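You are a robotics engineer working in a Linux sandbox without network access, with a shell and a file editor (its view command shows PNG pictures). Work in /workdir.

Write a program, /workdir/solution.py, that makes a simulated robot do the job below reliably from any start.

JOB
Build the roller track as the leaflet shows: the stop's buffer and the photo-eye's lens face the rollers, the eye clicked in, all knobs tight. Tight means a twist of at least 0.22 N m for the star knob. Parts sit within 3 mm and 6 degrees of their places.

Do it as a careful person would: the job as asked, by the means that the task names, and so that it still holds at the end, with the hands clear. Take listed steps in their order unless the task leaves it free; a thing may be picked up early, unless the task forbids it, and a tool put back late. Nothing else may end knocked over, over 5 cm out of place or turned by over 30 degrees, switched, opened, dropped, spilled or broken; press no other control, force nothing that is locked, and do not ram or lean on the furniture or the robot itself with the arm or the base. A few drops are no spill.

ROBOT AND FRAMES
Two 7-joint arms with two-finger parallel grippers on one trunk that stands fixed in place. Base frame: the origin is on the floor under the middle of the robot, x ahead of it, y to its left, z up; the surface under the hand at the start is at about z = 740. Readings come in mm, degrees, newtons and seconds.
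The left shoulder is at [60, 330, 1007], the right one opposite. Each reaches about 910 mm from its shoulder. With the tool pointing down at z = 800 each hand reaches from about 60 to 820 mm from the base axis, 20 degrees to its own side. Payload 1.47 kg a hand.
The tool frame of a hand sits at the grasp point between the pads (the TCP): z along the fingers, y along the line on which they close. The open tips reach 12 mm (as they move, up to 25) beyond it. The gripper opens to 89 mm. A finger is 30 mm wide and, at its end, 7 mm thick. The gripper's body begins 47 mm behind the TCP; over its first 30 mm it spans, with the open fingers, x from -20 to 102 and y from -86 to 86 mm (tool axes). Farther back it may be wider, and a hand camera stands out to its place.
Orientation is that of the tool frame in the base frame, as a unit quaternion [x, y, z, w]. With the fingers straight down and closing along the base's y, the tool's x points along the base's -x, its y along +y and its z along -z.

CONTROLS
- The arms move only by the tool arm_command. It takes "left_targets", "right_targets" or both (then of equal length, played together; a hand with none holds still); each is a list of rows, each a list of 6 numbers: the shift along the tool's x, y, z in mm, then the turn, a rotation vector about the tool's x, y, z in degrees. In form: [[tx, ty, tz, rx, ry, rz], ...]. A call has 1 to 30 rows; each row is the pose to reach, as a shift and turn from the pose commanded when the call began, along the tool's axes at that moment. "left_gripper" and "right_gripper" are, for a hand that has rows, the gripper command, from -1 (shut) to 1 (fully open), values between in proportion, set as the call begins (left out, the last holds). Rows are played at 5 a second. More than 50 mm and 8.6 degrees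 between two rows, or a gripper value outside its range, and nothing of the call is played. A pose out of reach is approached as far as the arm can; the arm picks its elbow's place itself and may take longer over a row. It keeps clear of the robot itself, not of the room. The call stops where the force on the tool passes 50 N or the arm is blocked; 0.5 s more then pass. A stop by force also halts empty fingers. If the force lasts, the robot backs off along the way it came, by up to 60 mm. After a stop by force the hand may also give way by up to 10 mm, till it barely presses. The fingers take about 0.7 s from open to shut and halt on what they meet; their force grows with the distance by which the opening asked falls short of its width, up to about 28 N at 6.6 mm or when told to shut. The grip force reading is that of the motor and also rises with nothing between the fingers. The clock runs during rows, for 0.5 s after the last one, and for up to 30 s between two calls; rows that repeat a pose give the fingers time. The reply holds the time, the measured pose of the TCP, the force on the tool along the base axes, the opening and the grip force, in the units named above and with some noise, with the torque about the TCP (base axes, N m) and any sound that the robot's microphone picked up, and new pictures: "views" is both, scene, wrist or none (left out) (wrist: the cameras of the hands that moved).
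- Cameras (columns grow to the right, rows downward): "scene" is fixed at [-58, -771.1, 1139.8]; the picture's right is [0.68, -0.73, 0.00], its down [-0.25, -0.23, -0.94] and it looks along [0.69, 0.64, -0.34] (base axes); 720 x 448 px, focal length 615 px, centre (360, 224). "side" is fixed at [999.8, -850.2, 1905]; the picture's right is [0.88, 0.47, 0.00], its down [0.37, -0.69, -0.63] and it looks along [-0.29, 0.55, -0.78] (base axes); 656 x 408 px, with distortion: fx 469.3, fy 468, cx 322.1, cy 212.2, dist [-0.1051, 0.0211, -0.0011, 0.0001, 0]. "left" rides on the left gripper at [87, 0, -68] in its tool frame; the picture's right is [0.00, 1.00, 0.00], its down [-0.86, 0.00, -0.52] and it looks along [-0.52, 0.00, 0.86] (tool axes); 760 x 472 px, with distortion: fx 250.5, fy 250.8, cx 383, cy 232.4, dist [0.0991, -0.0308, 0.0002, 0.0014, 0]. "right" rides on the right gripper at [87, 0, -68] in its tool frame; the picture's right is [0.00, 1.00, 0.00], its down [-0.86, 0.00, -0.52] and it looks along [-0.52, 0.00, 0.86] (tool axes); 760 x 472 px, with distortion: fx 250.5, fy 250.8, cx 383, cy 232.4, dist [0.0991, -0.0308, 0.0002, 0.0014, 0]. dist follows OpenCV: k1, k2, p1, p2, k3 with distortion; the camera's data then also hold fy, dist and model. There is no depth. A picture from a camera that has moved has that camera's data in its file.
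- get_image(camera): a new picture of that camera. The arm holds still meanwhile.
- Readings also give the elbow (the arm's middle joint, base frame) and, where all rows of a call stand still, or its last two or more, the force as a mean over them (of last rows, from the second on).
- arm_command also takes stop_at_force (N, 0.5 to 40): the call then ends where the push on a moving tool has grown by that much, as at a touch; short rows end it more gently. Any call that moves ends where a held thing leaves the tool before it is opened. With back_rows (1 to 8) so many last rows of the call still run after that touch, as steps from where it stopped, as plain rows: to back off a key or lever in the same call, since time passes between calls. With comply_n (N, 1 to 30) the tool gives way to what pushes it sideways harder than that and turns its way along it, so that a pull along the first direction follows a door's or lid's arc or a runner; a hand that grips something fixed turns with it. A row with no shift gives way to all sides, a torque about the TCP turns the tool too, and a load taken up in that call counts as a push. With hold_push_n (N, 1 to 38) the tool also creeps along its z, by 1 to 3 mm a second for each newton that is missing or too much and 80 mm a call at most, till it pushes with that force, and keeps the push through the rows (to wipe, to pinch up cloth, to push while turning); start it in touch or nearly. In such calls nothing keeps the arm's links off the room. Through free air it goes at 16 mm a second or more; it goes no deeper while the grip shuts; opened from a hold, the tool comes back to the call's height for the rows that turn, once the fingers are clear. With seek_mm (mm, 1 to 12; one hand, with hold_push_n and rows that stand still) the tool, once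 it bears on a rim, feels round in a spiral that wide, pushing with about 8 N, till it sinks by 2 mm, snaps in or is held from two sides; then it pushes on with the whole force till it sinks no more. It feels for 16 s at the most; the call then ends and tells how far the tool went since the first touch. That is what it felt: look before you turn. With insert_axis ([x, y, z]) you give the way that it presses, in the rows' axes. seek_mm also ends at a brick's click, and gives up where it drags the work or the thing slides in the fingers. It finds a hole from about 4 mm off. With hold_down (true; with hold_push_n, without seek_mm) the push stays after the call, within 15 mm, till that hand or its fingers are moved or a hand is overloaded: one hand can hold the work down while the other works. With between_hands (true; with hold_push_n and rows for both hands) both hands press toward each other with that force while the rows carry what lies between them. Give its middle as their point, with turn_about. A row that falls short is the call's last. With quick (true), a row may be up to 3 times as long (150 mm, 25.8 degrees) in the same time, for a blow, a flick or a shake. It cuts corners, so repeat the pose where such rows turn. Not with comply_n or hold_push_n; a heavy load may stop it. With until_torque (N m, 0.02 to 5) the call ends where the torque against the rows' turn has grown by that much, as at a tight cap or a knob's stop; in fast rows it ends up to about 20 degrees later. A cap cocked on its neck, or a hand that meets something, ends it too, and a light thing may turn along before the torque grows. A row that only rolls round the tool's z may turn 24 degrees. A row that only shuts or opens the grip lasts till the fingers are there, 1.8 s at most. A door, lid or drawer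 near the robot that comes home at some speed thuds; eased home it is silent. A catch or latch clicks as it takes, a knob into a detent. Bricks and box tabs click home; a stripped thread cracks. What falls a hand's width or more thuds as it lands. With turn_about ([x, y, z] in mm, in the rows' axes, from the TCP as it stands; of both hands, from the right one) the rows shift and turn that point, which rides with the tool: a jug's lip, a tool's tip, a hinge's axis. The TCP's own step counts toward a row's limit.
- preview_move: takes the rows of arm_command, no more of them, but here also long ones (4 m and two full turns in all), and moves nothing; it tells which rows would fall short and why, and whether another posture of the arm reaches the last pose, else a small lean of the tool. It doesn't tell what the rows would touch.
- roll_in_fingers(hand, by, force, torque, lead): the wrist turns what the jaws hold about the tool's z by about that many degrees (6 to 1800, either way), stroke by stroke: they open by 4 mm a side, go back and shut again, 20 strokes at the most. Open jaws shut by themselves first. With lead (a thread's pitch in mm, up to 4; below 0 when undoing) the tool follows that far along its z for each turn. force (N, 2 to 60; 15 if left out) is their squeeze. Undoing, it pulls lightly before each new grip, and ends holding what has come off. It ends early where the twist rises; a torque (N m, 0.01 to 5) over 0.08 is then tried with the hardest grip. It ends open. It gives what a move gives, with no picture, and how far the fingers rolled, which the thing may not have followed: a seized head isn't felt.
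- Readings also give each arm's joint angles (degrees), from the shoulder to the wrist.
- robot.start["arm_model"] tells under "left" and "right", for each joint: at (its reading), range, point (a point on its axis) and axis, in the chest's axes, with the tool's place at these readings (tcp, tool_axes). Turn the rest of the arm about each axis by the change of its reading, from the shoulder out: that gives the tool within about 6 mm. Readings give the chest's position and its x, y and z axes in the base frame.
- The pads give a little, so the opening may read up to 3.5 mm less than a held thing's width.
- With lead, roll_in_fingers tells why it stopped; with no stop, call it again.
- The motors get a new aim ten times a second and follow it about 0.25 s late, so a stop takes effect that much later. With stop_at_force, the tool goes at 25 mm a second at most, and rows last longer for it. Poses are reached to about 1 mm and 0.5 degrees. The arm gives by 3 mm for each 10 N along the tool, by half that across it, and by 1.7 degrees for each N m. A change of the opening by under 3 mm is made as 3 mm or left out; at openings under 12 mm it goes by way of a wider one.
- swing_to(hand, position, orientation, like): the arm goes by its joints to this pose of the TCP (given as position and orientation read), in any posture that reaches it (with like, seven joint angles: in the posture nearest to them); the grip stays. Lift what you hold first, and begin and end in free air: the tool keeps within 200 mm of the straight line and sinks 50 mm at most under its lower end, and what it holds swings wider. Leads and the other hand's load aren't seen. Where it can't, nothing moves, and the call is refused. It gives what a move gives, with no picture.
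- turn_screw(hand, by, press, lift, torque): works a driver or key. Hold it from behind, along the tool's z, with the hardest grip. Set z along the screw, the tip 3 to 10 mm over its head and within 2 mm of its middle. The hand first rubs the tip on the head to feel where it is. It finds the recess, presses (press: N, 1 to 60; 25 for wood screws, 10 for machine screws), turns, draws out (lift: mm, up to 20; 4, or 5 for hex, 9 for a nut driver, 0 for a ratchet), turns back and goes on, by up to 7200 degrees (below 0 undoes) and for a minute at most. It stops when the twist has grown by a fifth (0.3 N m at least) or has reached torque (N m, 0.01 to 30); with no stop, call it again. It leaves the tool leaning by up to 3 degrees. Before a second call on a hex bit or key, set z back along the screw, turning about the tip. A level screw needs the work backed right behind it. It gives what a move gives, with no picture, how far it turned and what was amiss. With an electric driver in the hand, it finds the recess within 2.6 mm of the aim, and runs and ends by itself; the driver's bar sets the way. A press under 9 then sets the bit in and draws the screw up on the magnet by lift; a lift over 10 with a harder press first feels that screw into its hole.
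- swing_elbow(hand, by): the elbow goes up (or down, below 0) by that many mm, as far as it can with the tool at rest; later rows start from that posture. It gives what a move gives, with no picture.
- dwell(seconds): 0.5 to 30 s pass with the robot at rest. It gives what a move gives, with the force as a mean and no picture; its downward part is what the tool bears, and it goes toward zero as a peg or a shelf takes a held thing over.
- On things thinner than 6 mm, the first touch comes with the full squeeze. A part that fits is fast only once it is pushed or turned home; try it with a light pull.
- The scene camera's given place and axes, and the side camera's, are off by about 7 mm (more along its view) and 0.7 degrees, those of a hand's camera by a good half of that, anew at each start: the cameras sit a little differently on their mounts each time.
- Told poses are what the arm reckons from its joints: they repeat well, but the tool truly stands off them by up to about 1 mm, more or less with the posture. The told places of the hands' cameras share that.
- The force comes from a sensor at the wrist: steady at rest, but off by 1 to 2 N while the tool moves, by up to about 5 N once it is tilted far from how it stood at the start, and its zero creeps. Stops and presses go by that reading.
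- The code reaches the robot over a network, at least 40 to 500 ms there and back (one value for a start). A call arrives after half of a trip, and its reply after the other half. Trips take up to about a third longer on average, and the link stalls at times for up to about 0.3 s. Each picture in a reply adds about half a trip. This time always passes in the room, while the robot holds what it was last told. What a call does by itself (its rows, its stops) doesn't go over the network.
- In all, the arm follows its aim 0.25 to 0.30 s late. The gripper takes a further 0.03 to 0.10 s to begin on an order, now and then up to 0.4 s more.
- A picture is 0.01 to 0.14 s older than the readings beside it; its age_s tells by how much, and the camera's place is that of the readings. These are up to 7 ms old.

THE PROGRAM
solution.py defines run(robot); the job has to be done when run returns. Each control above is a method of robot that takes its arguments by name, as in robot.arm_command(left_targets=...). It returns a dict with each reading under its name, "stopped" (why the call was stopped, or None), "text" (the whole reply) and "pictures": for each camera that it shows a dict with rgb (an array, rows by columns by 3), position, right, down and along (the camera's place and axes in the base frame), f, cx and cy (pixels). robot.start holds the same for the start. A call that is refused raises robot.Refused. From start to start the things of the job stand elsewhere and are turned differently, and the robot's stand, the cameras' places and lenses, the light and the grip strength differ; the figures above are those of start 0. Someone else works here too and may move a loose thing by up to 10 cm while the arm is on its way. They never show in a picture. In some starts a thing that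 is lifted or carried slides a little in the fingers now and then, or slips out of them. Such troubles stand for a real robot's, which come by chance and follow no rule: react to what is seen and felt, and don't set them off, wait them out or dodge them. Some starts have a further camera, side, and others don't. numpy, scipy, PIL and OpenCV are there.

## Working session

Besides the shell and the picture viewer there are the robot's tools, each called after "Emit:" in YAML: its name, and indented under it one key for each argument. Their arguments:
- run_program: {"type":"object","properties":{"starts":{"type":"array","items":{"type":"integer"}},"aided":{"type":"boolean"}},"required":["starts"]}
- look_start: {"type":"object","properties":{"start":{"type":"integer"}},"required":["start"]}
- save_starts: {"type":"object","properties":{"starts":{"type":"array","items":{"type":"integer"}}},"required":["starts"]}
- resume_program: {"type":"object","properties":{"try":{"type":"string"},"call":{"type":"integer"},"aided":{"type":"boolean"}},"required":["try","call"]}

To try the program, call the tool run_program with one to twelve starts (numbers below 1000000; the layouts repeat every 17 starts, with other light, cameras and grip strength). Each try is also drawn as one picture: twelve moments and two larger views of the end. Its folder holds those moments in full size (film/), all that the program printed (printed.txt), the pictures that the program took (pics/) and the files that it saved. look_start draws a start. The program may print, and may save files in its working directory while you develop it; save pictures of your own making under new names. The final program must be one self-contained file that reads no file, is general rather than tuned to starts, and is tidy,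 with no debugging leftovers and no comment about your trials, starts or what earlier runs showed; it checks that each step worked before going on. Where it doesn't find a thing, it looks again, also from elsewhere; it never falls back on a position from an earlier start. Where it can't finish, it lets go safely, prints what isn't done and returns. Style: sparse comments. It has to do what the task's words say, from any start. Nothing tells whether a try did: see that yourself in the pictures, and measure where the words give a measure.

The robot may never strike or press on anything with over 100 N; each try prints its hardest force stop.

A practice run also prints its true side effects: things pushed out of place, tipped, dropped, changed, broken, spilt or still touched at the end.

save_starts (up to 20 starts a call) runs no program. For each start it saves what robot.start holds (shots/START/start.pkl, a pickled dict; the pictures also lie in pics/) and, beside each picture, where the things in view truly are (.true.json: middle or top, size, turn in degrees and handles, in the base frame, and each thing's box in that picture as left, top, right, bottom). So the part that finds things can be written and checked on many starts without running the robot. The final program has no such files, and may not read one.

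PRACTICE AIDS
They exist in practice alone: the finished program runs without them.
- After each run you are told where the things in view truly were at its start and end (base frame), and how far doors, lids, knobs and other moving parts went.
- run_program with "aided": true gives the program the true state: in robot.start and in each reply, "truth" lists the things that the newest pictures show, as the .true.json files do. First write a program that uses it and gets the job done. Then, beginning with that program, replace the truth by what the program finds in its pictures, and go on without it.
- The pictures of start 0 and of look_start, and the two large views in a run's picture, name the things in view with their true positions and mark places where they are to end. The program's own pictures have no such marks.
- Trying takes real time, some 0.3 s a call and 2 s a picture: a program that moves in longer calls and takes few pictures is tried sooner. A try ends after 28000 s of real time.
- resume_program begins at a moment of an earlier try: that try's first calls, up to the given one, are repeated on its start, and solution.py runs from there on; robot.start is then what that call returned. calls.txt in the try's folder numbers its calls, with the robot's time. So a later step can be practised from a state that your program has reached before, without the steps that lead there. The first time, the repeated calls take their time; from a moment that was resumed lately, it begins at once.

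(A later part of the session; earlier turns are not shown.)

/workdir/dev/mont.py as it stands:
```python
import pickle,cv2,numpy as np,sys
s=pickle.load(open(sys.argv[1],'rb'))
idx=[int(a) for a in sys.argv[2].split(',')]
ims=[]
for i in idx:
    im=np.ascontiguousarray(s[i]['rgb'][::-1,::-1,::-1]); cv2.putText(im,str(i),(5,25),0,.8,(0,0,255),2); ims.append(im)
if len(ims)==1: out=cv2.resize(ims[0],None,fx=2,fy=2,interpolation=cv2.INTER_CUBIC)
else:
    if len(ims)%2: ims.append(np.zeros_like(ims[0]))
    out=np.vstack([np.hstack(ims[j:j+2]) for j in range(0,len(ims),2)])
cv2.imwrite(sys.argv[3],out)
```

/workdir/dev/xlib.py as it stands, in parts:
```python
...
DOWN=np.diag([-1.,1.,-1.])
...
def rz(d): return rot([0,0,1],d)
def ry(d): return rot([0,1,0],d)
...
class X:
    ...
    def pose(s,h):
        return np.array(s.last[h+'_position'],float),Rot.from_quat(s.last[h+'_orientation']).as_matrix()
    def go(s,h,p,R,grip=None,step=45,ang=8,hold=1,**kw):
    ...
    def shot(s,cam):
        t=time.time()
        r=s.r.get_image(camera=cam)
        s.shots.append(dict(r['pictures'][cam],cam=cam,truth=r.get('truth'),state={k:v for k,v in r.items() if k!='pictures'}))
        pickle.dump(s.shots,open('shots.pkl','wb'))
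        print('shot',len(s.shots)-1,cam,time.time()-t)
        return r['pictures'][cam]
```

View /workdir/v/a.png

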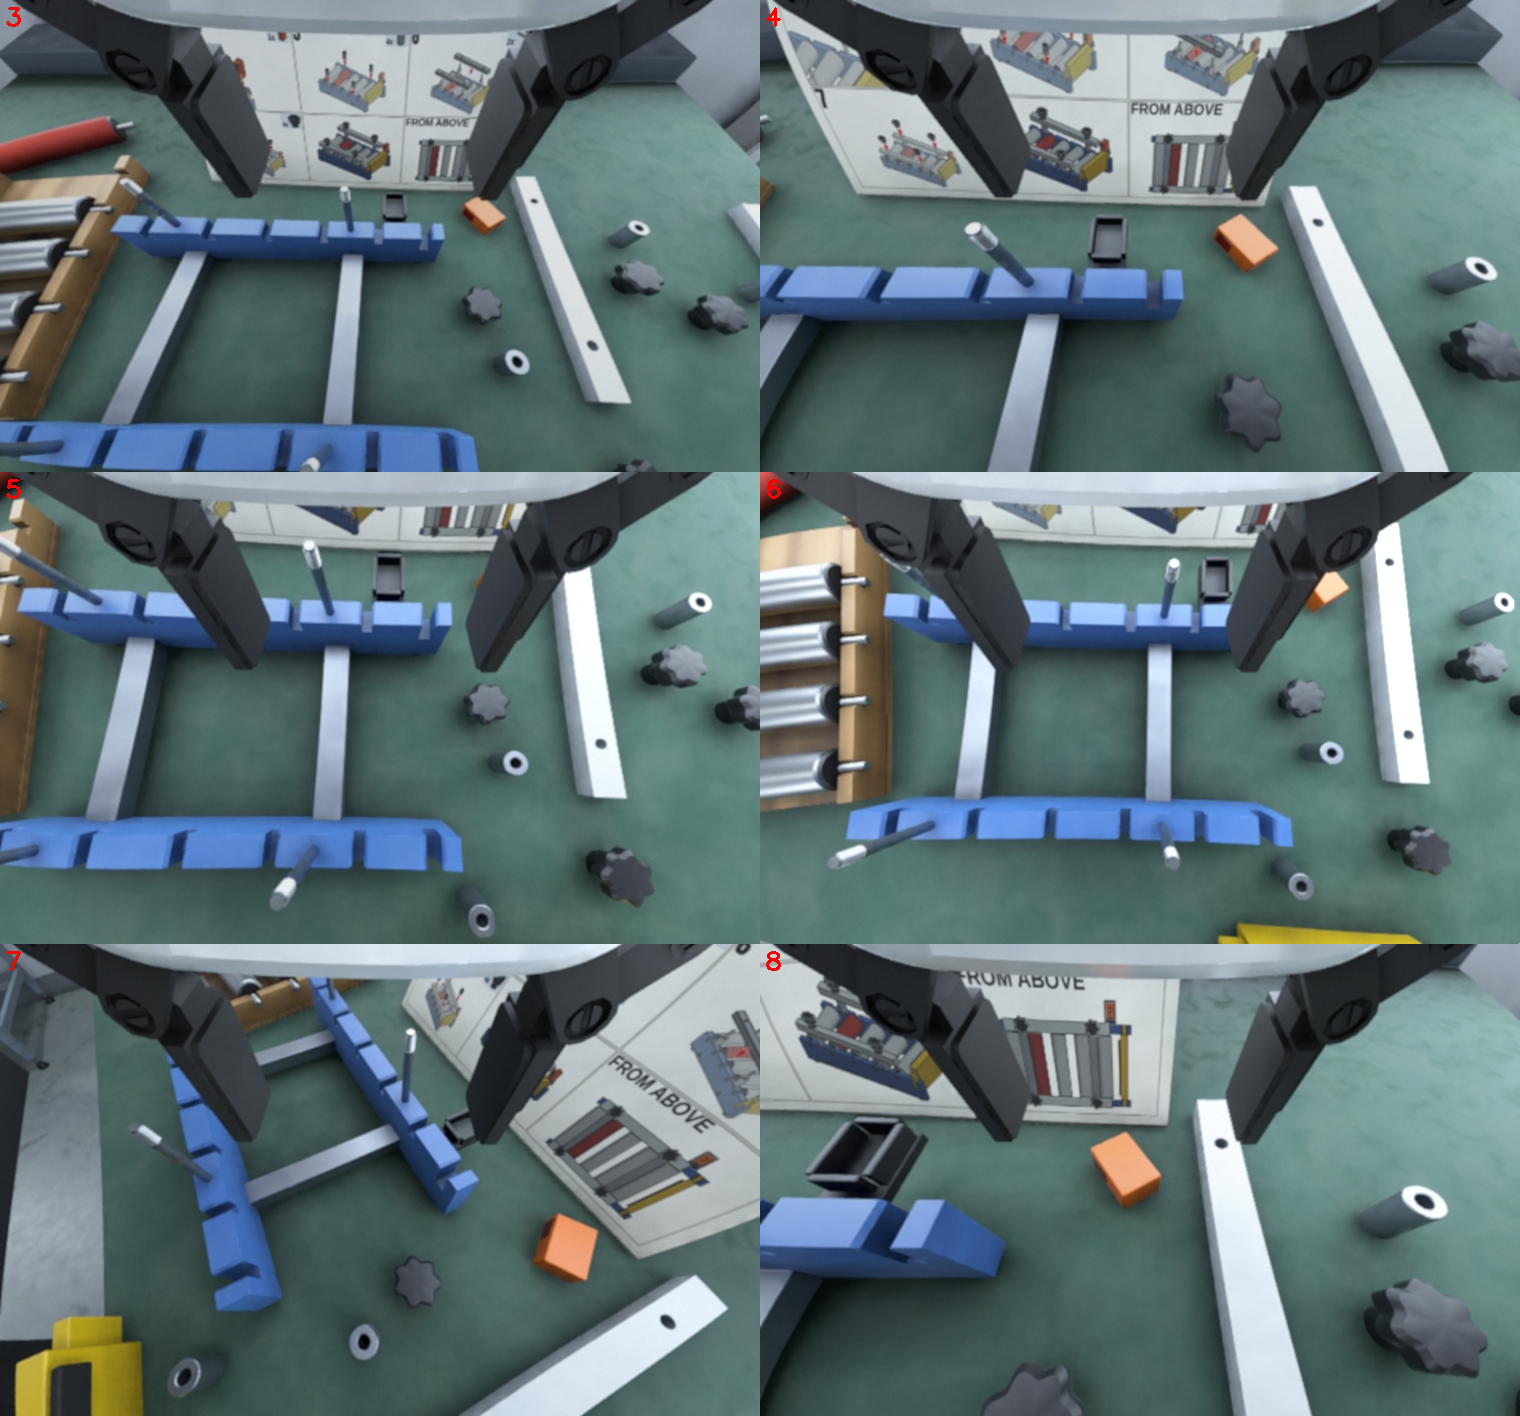

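View /workdir/v/b.png

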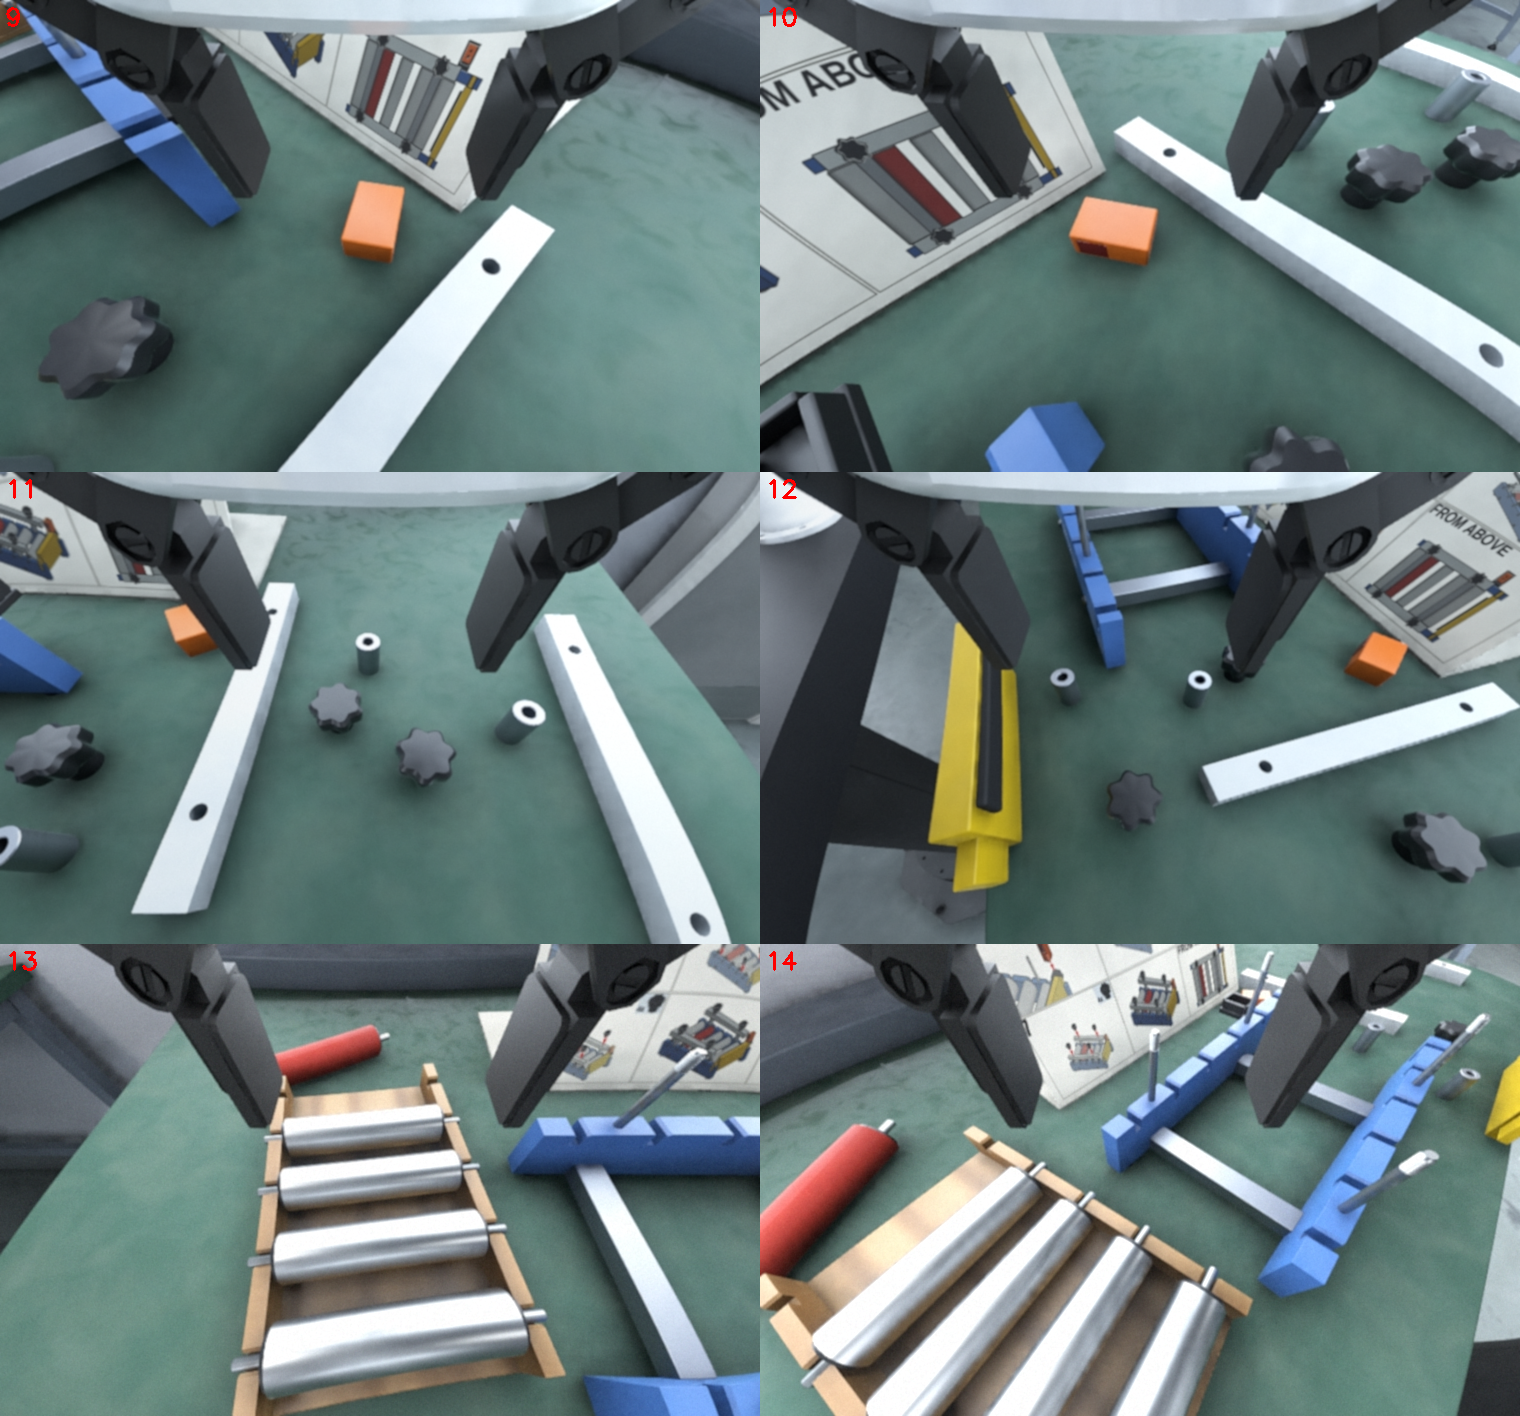

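```bash
cd /workdir/dev; cat > geo.py <<'E'
import numpy as np, cv2, pickle
from scipy.spatial.transform import Rotation as Rot
class Cam:
    def __init__(s,p,corr=np.zeros(6)):
        s.rgb=p['rgb']; R=np.array([p['right'],p['down'],p['along']],float)
        s.R=Rot.from_rotvec(np.radians(corr[3:])).as_matrix()@R; s.p=np.array(p['position'],float)+R.T@corr[:3]
        s.K=np.array([[p['f'],0,p['cx']],[0,p.get('fy',p['f']),p['cy']],[0,0,1]]); s.d=np.array(p.get('dist',np.zeros(5)),float)
    def proj(s,P):
        q=(np.asarray(P,float)-s.p)@s.R.T; z=np.maximum(q[...,2],1e-3); x=q[...,0]/z; y=q[...,1]/z
        r2=np.minimum(x*x+y*y,3.5); k1,k2,p1,p2,k3=s.d; g=1+r2*(k1+r2*(k2+r2*k3))
        return np.stack([s.K[0,0]*(x*g+2*p1*x*y+p2*(r2+2*x*x))+s.K[0,2], s.K[1,1]*(y*g+p1*(r2+2*y*y)+2*p2*x*y)+s.K[1,2]],-1)
    def ortho(s,o,a,b,ra,rb,res):
        A,B=np.meshgrid(np.arange(*ra,res),np.arange(rb[1],rb[0],-res))
        uv=s.proj(np.array(o)+A[...,None]*np.array(a)+B[...,None]*np.array(b)).astype(np.float32)
        im=cv2.remap(s.rgb,uv[...,0],uv[...,1],cv2.INTER_CUBIC)[...,::-1].copy()
        for x in range(int(np.ceil(ra[0]/10)*10),int(ra[1]),10):
            c=int(round((x-ra[0])/res)); im[::4,c]=(0,255,255) if x%50==0 else (0,150,150)
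            if x%50==0: cv2.putText(im,str(x),(c+2,12),0,.45,(0,0,255),1)
        for y in range(int(np.ceil(rb[0]/10)*10)+10,int(rb[1]),10):
            c=int(round((rb[1]-y)/res)); im[c,::4]=(0,255,255) if y%50==0 else (0,150,150)
            if y%50==0: cv2.putText(im,str(y),(2,c-2),0,.45,(0,0,255),1)
        return im
E
python3 - <<'E'
from geo import *
s=pickle.load(open('../runs/002_start0/shots.pkl','rb'))
a=np.radians(-91); u=np.array([np.cos(a),np.sin(a),0]); v=np.array([-u[1],u[0],0])
o=np.array([562,77,800.])
ims=[Cam(s[i]).ortho(o,u,v,(-190,190),(-140,140),0.25) for i in (6,)]
cv2.imwrite('../v/a.png',np.vstack(ims))
E
```

```text
(no output)
```

View /workdir/v/a.png

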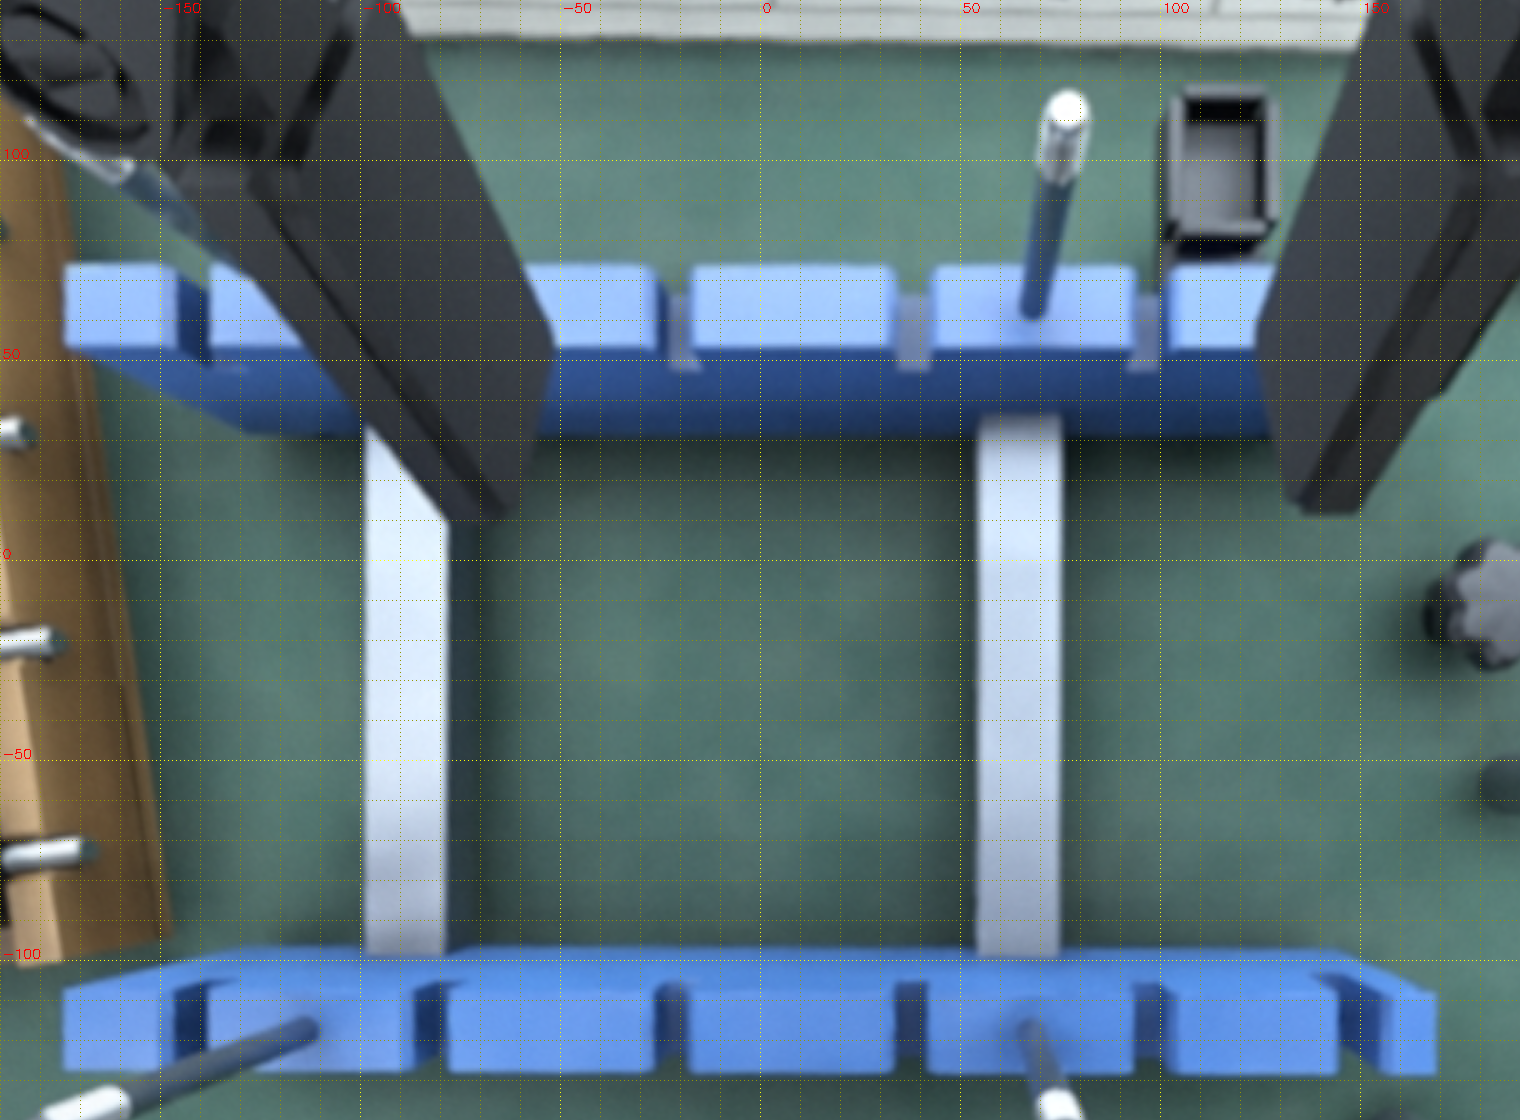

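```bash
cd /workdir/dev; cat > e2.py <<'E'
def run(robot):
    x=X(robot)
    def prev(h,p,R):
        p0,R0=x.pose(h); d=R0.T@(np.asarray(p,float)-p0); w=np.degrees(Rot.from_matrix(R0.T@R).as_rotvec())
        t=time.time()
        r=robot.preview_move(**{h+'_targets':[list(np.r_[d,w])]})
        print('PREV',h,p,round(time.time()-t,2),{k:v for k,v in r.items() if k in('stopped',)},list(r.keys())[:8],r['text'][:700])
    x.go('left',[400,350,1050],DOWN)
    for p,R in (([760,-330,900],DOWN),([770,-330,900],DOWN),([780,-330,900],DOWN),([770,-330,900],rz(-60)@DOWN),([905,-188,775],rz(10)@ry(-45)@DOWN),([500,-400,800],rz(60)@DOWN),([500,-100,800],rz(90)@DOWN)):
        prev('right',p,R)
    x.go('right',[500,-380,900],rz(-20)@DOWN); print(x.last['right_joint angles'],x.last['right_elbow'])
    x.go('right',[430,-380,830],rz(-60)@DOWN); print(x.last['right_joint angles'],x.last['right_elbow'])
    for g in (1,0.4,0,-0.3,-0.55,-1):
        x.go('right',[430,-380,830],rz(-60)@DOWN,grip=g,hold=4); x.shot('right')
    x.go('right',[430,-330,900],rz(-90)@DOWN,grip=1)
    x.go('right',[345,-150,900],rz(-90)@DOWN); x.shot('right'); print(x.last['right_joint angles'],x.last['right_elbow'])
    x.go('right',[360,-150,860],rz(-170)@DOWN); x.shot('right'); print(x.last['right_joint angles'],x.last['right_elbow'])
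    x.go('right',[350,-220,850],rz(-270)@DOWN); x.shot('right'); print(x.last['right_joint angles'],x.last['right_elbow'])
    x.go('right',[450,-150,950],rz(-180)@DOWN)
    x.go('right',[540,0,950],rz(-180)@DOWN); x.shot('right'); print(x.last['right_joint angles'],x.last['right_elbow'])
    x.go('right',[560,0,950],rz(-90)@DOWN); x.shot('right'); print(x.last['right_joint angles'],x.last['right_elbow'])
    x.go('right',[640,-50,895],rz(-90)@DOWN); x.shot('right'); print(x.last['right_joint angles'],x.last['right_elbow'])
    x.go('right',[680,-50,895],rz(0)@DOWN)
    x.go('right',[680,-50,860],rz(0)@DOWN); x.shot('right'); print(x.last['right_joint angles'],x.last['right_elbow'])
    x.go('right',[680,-50,920],rz(0)@DOWN,grip=-1)
    x.go('right',[540,70,920],rz(0)@DOWN); x.shot('right'); x.shot('scene');x.shot('side')
    x.go('right',[540,70,810],rz(0)@DOWN); x.shot('right')
    x.go('right',[485,70,810],rz(0)@DOWN)
    for k in range(4):
        p,R=x.pose('right')
        x.go('right',p+[-10,0,0],rz(0)@DOWN,stop_at_force=8+4*k)
    x.go('right',[520,70,810],rz(0)@DOWN)
    x.go('right',[520,70,950],rz(0)@DOWN); x.shot('right')
    x.go('right',[410,-380,950],rz(-30)@DOWN)
    x.go('right',[410,-380,775],rz(-30)@DOWN)
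    x.go('right',[410,-380,755],rz(-30)@DOWN,stop_at_force=3); print(x.last['text'])
    x.go('right',[410,-380,800],rz(-30)@DOWN)
E
cat xlib.py e2.py > ../solution.py
```

```text
(no output)
```

Emit:
run_program:
  starts: [0]
  aided: true

```text
start 0: the program ran to its end; ended at 75 s after 58 calls; force stops 0; side effects: none; picture: runs/003_start0/film.png
truly, at the start (base frame, mm): track frame middle [562.0, 77.0, 802.0], turned -91.0 degrees; steel roller middle [599.0, 388.0, 770.0], turned 8.0 degrees; rubber roller middle [799.0, 453.0, 759.0], turned -150.0 degrees; steel roller middle [480.0, 372.0, 770.0], turned 8.0 degrees; steel roller middle [658.0, 396.0, 770.0], turned 8.0 degrees; steel roller middle [539.0, 380.0, 770.0], turned 8.0 degrees; end stop middle [340.0, -146.0, 773.0], turned 178.0 degrees; guide rail middle [570.0, -495.0, 749.0], turned -3.0 degrees; spacer middle [508.0, -150.0, 756.0], turned -97.0 degrees; spacer middle [396.0, -112.0, 756.0], turned -71.0 degrees; guide rail middle [617.0, -232.0, 749.0], turned 180.0 degrees; spacer middle [589.0, -436.0, 756.0], turned 98.0 degrees; spacer middle [655.0, -326.0, 756.0], turned 77.0 degrees; photo-eye middle [689.0, -164.0, 750.0], turned -47.0 degrees; star knob middle [561.0, -134.0, 755.0], turned 72.0 degrees; star knob middle [597.0, -304.0, 755.0], turned 97.0 degrees
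truly, at the end (base frame, mm): track frame middle [554.0, 76.0, 802.0], turned -91.0 degrees; steel roller middle [599.0, 388.0, 770.0], turned 8.0 degrees; rubber roller middle [799.0, 453.0, 759.0], turned -150.0 degrees; steel roller middle [480.0, 372.0, 770.0], turned 8.0 degrees; steel roller middle [658.0, 396.0, 770.0], turned 8.0 degrees; steel roller middle [539.0, 380.0, 770.0], turned 8.0 degrees; end stop middle [340.0, -146.0, 773.0], turned 178.0 degrees; guide rail middle [570.0, -495.0, 749.0], turned -3.0 degrees; spacer middle [508.0, -150.0, 756.0], turned -97.0 degrees; spacer middle [396.0, -112.0, 756.0], turned -71.0 degrees; guide rail middle [617.0, -232.0, 749.0], turned 180.0 degrees; spacer middle [589.0, -436.0, 756.0], turned 98.0 degrees; spacer middle [655.0, -326.0, 756.0], turned 77.0 degrees; photo-eye middle [689.0, -164.0, 750.0], turned -47.0 degrees; star knob middle [561.0, -134.0, 755.0], turned 72.0 degrees; star knob middle [597.0, -304.0, 755.0], turned 97.0 degrees
1.549609899520874
go right [540  70 810] -> [540.4  69.3 810.2] aerr 0.38 None F [0.1, 0.1, 0.1] w 0.0 t 56.1
shot 16 right 1.6450223922729492
go right [485  70 810] -> [484.7  70.2 809.9] aerr 0.41 None F [0.0, -0.1, 0.2] w 0.0 t 57.9
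go right [474.7  70.2 809.9] -> [474.6  70.5 809.8] aerr 0.36 None F [-0.1, 0.0, -0.1] w 0.0 t 59.3
go right [464.6  70.5 809.8] -> [474.1  68.9 810.1] aerr 1.14 stopped in row 2 (right hand): the force on the tool changed by as much as was asked; the commanded pose now lies on the row's line, as far along as the tool got F [0.3, 0.2, -0.1] w 0.0 t 60.8
go right [464.1  68.9 810.1] -> [473.2  67.7 811.8] aerr 0.92 None F [14.5, 2.6, 0.2] w 0.0 t 62.1
go right [463.2  67.7 811.8] -> [466.   65.8 814.4] aerr 0.43 None F [16.1, 0.2, -0.7] w 0.0 t 63.5
go right [520  70 810] -> [508.2  74.1 804.5] aerr 1.42 None F [-0.1, 0.0, 0.2] w 0.0 t 65.0
go right [520  70 950] -> [520.6  69.8 950.9] aerr 0.23 None F [0.1, 0.1, 0.2] w 0.0 t 66.8
shot 17 right 1.7530372142791748
go right [ 410 -380  950] -> [ 409.8 -379.6  949.4] aerr 0.02 None F [0.0, 0.1, 0.3] w 0.0 t 70.4
go right [ 410 -380  775] -> [ 410.6 -380.3  775.2] aerr 0.12 None F [0.0, 0.0, 0.2] w 0.0 t 72.2
go right [ 410 -380  755] -> [ 411.1 -380.1  764.2] aerr 0.12 stopped in row 1 (right hand): the force on the tool changed by as much as was asked; the commanded pose now lies on the row's line, as far along as the tool got F [-0.1, -0.5, 0.6] w 0.0 t 74.0
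time: 74.0
left_position: [400.0, 349.8, 1049.7]
left_orientation: [-0.001, 1.0, 0.0, 0.0]
left_force: [-0.2, -0.4, 0.2]
left_wrist_torque: [0.05, -0.03, 0.0]
left_gripper_width: 88.7
left_grip_force: 0.2
left_joint angles: [29.7, -30.6, -25.7, 128.6, -12.9, 79.8, -170.4]
left_elbow: [-22.8, 404.0, 1282.8]
right_position: [411.1, -380.1, 764.2]
right_orientation: [0.259, 0.966, -0.001, 0.0]
right_force: [-0.1, -0.5, 0.6]
right_wrist_torque: [0.03, 0.01, 0.01]
right_gripper_width: 0.0
right_grip_force: 20.5
right_joint angles: [5.6, 4.1, -13.2, 152.9, 2.1, 23.2, -159.7]
right_elbow: [133.1, -335.1, 1295.9]
right joints allow a turn about the tool's z of: [340.0, -10.0]
chest position: [-0.1, 0.0, 1007.0]
chest axes: [[1.0, 0.0, 0.0], [0.0, 1.0, 0.0], [0.0, 0.0, 1.0]]
stopped in row 1 (right hand): the force on the tool changed by as much as was asked; the commanded pose now lies on the row's line, as far along as the tool got
go right [ 410 -380  800] -> [ 408.5 -380.   800.4] aerr 0.32 None F [-0.2, 0.1, 0.2] w 0.0 t 75.2
```

```bash
cd /workdir; cut -c1-800 runs/003_start0/printed.txt | grep -v '^shot' | head -75
```

```text
go left [ 400  350 1050] -> [ 400.1  350.  1049.7] aerr 0.16 None F [0.2, -0.3, -0.2] w 88.7 t 1.9
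PREV right [760, -330, 900] 0.36 {'stopped': None} ['stopped', 'text', 'every row is in reach', 'truth', 'pictures'] every row is in reach
PREV right [770, -330, 900] 0.39 {'stopped': None} ['stopped', 'text', 'every row is in reach', 'truth', 'pictures'] every row is in reach
PREV right [780, -330, 900] 0.86 {'stopped': None} ['stopped', 'text', 'right hand would fall short', 'truth', 'pictures'] right hand would fall short: row 1 (row 1: joint 1, 7 at its end (1 is at the shoulder); short by 11.0 mm and 0.0 degrees; no clear posture reaches the last pose from here; it does with the tool turned by [0.0, -15.0, 0.0] degrees about the base axes)
PREV right [770, -330, 900] 0.3 {'stopped': None} ['stopped', 'text', 'every row is in reach', 'truth', 'pictures'] every row is in reach
PREV right [905, -188, 775] 0.32 {'stopped': None} ['stopped', 'text', 'every row is in reach', 'truth', 'pictures'] every row is in reach
PREV right [500, -400, 800] 0.74 {'stopped': None} ['stopped', 'text', 'right hand would fall short', 'truth', 'pictures'] right hand would fall short: row 1 (row 1: joint 7 at its end (1 is at the shoulder); short by 76.0 mm and 15.0 degrees; another posture of the arm reaches the last pose)
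PREV right [500, -100, 800] 1.06 {'stopped': None} ['stopped', 'text', 'right hand would fall short', 'truth', 'pictures'] right hand would fall short: row 1 (row 1: joint 7 at its end (1 is at the shoulder); short by 59.0 mm and 18.0 degrees; another posture of the arm reaches the last pose)
go right [ 500 -380  900] -> [ 499.7 -380.9  900.3] aerr 0.24 None F [0.0, 0.2, -0.1] w 88.7 t 5.9
[85.6, -25.1, -86.9, 127.7, -30.2, 57.5, -143.8] [103.1, -454.9, 1273.9]
go right [ 430 -380  830] -> [ 429.5 -378.6  830. ] aerr 0.30 None F [-0.2, 0.1, 0.1] w 88.7 t 8.1
[67.7, -17.4, -76.6, 146.3, -26.4, 41.1, -107.5] [78.2, -420.0, 1290.0]
go right [ 430 -380  830] -> [ 430.8 -380.   829.7] aerr 0.30 None F [0.0, 0.2, -0.1] w 88.7 t 9.9
go right [ 430 -380  830] -> [ 429.8 -380.2  830.6] aerr 0.57 None F [0.0, 0.2, 0.1] w 61.9 t 12.0
go right [ 430 -380  830] -> [ 429.8 -380.3  829.4] aerr 0.36 None F [-0.1, 0.2, 0.1] w 44.9 t 14.2
go right [ 430 -380  830] -> [ 430.  -380.4  830.4] aerr 0.28 None F [-0.3, 0.2, 0.1] w 30.9 t 16.4
go right [ 430 -380  830] -> [ 430.6 -379.6  829.7] aerr 0.28 None F [-0.3, 0.2, 0.0] w 20.1 t 18.6
go right [ 430 -380  830] -> [ 429.5 -379.8  830.2] aerr 0.57 None F [-0.2, 0.2, 0.1] w 0.0 t 20.8
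go right [ 430 -330  900] -> [ 430.  -330.   900.2] aerr 0.20 None F [-0.1, 0.0, -0.1] w 88.7 t 23.0
go right [ 345 -150  900] -> [ 345.7 -149.1  900. ] aerr 0.49 None F [0.0, 0.0, -0.2] w 88.7 t 24.9
[64.6, -23.6, -31.4, 148.4, -15.1, 53.5, -45.5] [52.1, -411.0, 1292.9]
go right [ 360 -150  860] -> [ 360.2 -150.7  859.8] aerr 0.60 None F [0.0, 0.0, -0.2] w 88.7 t 28.6
[52.0, -14.3, -21.7, 150.3, -7.1, 43.3, 26.6] [59.9, -362.0, 1302.9]
go right [ 350 -220  850] -> [ 349.8 -220.2  849.8] aerr 0.48 None F [0.0, -0.1, 0.1] w 88.7 t 32.7
[30.7, -20.7, -10.6, 158.5, -5.6, 41.8, 114.5] [17.0, -367.0, 1299.0]
go right [ 450 -150  950] -> [ 451.1 -149.5  950.4] aerr 0.58 None F [0.1, 0.0, 0.0] w 88.7 t 36.5
go right [540   0 950] -> [5.387e+02 4.000e-01 9.498e+02] aerr 0.20 None F [0.0, 0.0, 0.0] w 88.7 t 38.4
[49.4, 23.1, -18.0, 90.7, 7.6, 67.2, 29.6] [177.0, -217.9, 1257.1]
go right [560   0 950] -> [ 5.605e+02 -2.000e-01  9.504e+02] aerr 0.20 None F [-0.1, 0.2, 0.1] w 88.7 t 42.2
[35.7, 26.1, -3.1, 84.9, 1.6, 69.1, -57.9] [203.9, -230.1, 1246.9]
go right [640 -50 895] -> [640.3 -50.5 895.1] aerr 0.20 None F [-0.2, 0.1, 0.1] w 88.7 t 44.4
[29.9, 38.4, -6.2, 74.7, 4.4, 67.2, -66.8] [256.0, -224.1, 1204.0]
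go right [680 -50 895] -> [679.  -49.9 895.3] aerr 0.36 None F [0.0, 0.2, 0.1] w 88.7 t 48.2
go right [680 -50 860] -> [680.3 -49.9 859.4] aerr 0.26 None F [0.0, 0.1, 0.3] w 88.7 t 49.5
[18.2, 50.2, 10.8, 61.1, -8.9, 69.5, -151.8] [301.9, -239.9, 1155.0]
go right [680 -50 920] -> [679.8 -51.  920.8] aerr 0.43 None F [0.0, 0.1, 0.1] w 0.0 t 51.3
go right [540  70 920] -> [540.4  71.5 919.9] aerr 0.28 None F [0.3, 0.0, 0.1] w 0.0 t 53.3
go right [540  70 810] -> [540.4  69.3 810.2] aerr 0.38 None F [0.1, 0.1, 0.1] w 0.0 t 56.1
go right [485  70 810] -> [484.7  70.2 809.9] aerr 0.41 None F [0.0, -0.1, 0.2] w 0.0 t 57.9
go right [474.7  70.2 809.9] -> [474.6  70.5 809.8] aerr 0.36 None F [-0.1, 0.0, -0.1] w 0.0 t 59.3
go right [464.6  70.5 809.8] -> [474.1  68.9 810.1] aerr 1.14 stopped in row 2 (right hand): the force on the tool changed by as much as was asked; the commanded pose now lies on the row's line, as far along as the tool got F [0.3, 0.2, -0.1] w 0.0 t 60.8
go right [464.1  68.9 810.1] -> [473.2  67.7 811.8] aerr 0.92 None F [14.5, 2.6, 0.2] w 0.0 t 62.1
go right [463.2  67.7 811.8] -> [466.   65.8 814.4] aerr 0.43 None F [16.1, 0.2, -0.7] w 0.0 t 63.5
go right [520  70 810] -> [508.2  74.1 804.5] aerr 1.42 None F [-0.1, 0.0, 0.2] w 0.0 t 65.0
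go right [520  70 950] -> [520.6  69.8 950.9] aerr 0.23 None F [0.1, 0.1, 0.2] w 0.0 t 66.8
go right [ 410 -380  950] -> [ 409.8 -379.6  949.4] aerr 0.02 None F [0.0, 0.1, 0.3] w 0.0 t 70.4
go right [ 410 -380  775] -> [ 410.6 -380.3  775.2] aerr 0.12 None F [0.0, 0.0, 0.2] w 0.0 t 72.2
go right [ 410 -380  755] -> [ 411.1 -380.1  764.2] aerr 0.12 stopped in row 1 (right hand): the force on the tool changed by as much as was asked; the commanded pose now lies on the row's line, as far along as the tool got F [-0.1, -0.5, 0.6] w 0.0 t 74.0
time: 74.0
left_position: [400.0, 349.8, 1049.7]
left_orientation: [-0.001, 1.0, 0.0, 0.0]
left_force: [-0.2, -0.4, 0.2]
left_wrist_torque: [0.05, -0.03, 0.0]
left_gripper_width: 88.7
left_grip_force: 0.2
left_joint angles: [29.7, -30.6, -25.7, 128.6, -12.9, 79.8, -170.4]
left_elbow: [-22.8, 404.0, 1282.8]
right_position: [411.1, -380.1, 764.2]
right_orientation: [0.259, 0.966, -0.001, 0.0]
right_force: [-0.1, -0.5, 0.6]
right_wrist_torque: [0.03, 0.01, 0.01]
right_gripper_width: 0.0
right_grip_force: 20.5
right_joint angles: [5.6, 4.1, -13.2, 152.9, 2.1, 23.2, -159.7]
right_elbow: [133.1, -335.1, 1295.9]
right joints allow a turn about the tool's z of: [340.0, -10.0]
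chest position: [-0.1, 0.0, 1007.0]
chest axes: [[1.0, 0.0, 0.0], [0.0, 1.0, 0.0], [0.0, 0.0, 1.0]]
stopped in row 1 (right hand): the force on the tool changed by as much as was asked; the commanded pose now lies on the row's line, as far along as the tool got
go right [ 410 -380  800] -> [ 408.5 -380.   800.4] aerr 0.32 None F [-0.2, 0.1, 0.2] w 0.0 t 75.2
```

```bash
cd /workdir; python3 dev/mont.py runs/003_start0/shots.pkl 0,2,4,5,6,7 v/a.png; python3 dev/mont.py runs/003_start0/shots.pkl 8,9,10,11,12,13 v/b.png
```

```text
(no output)
```

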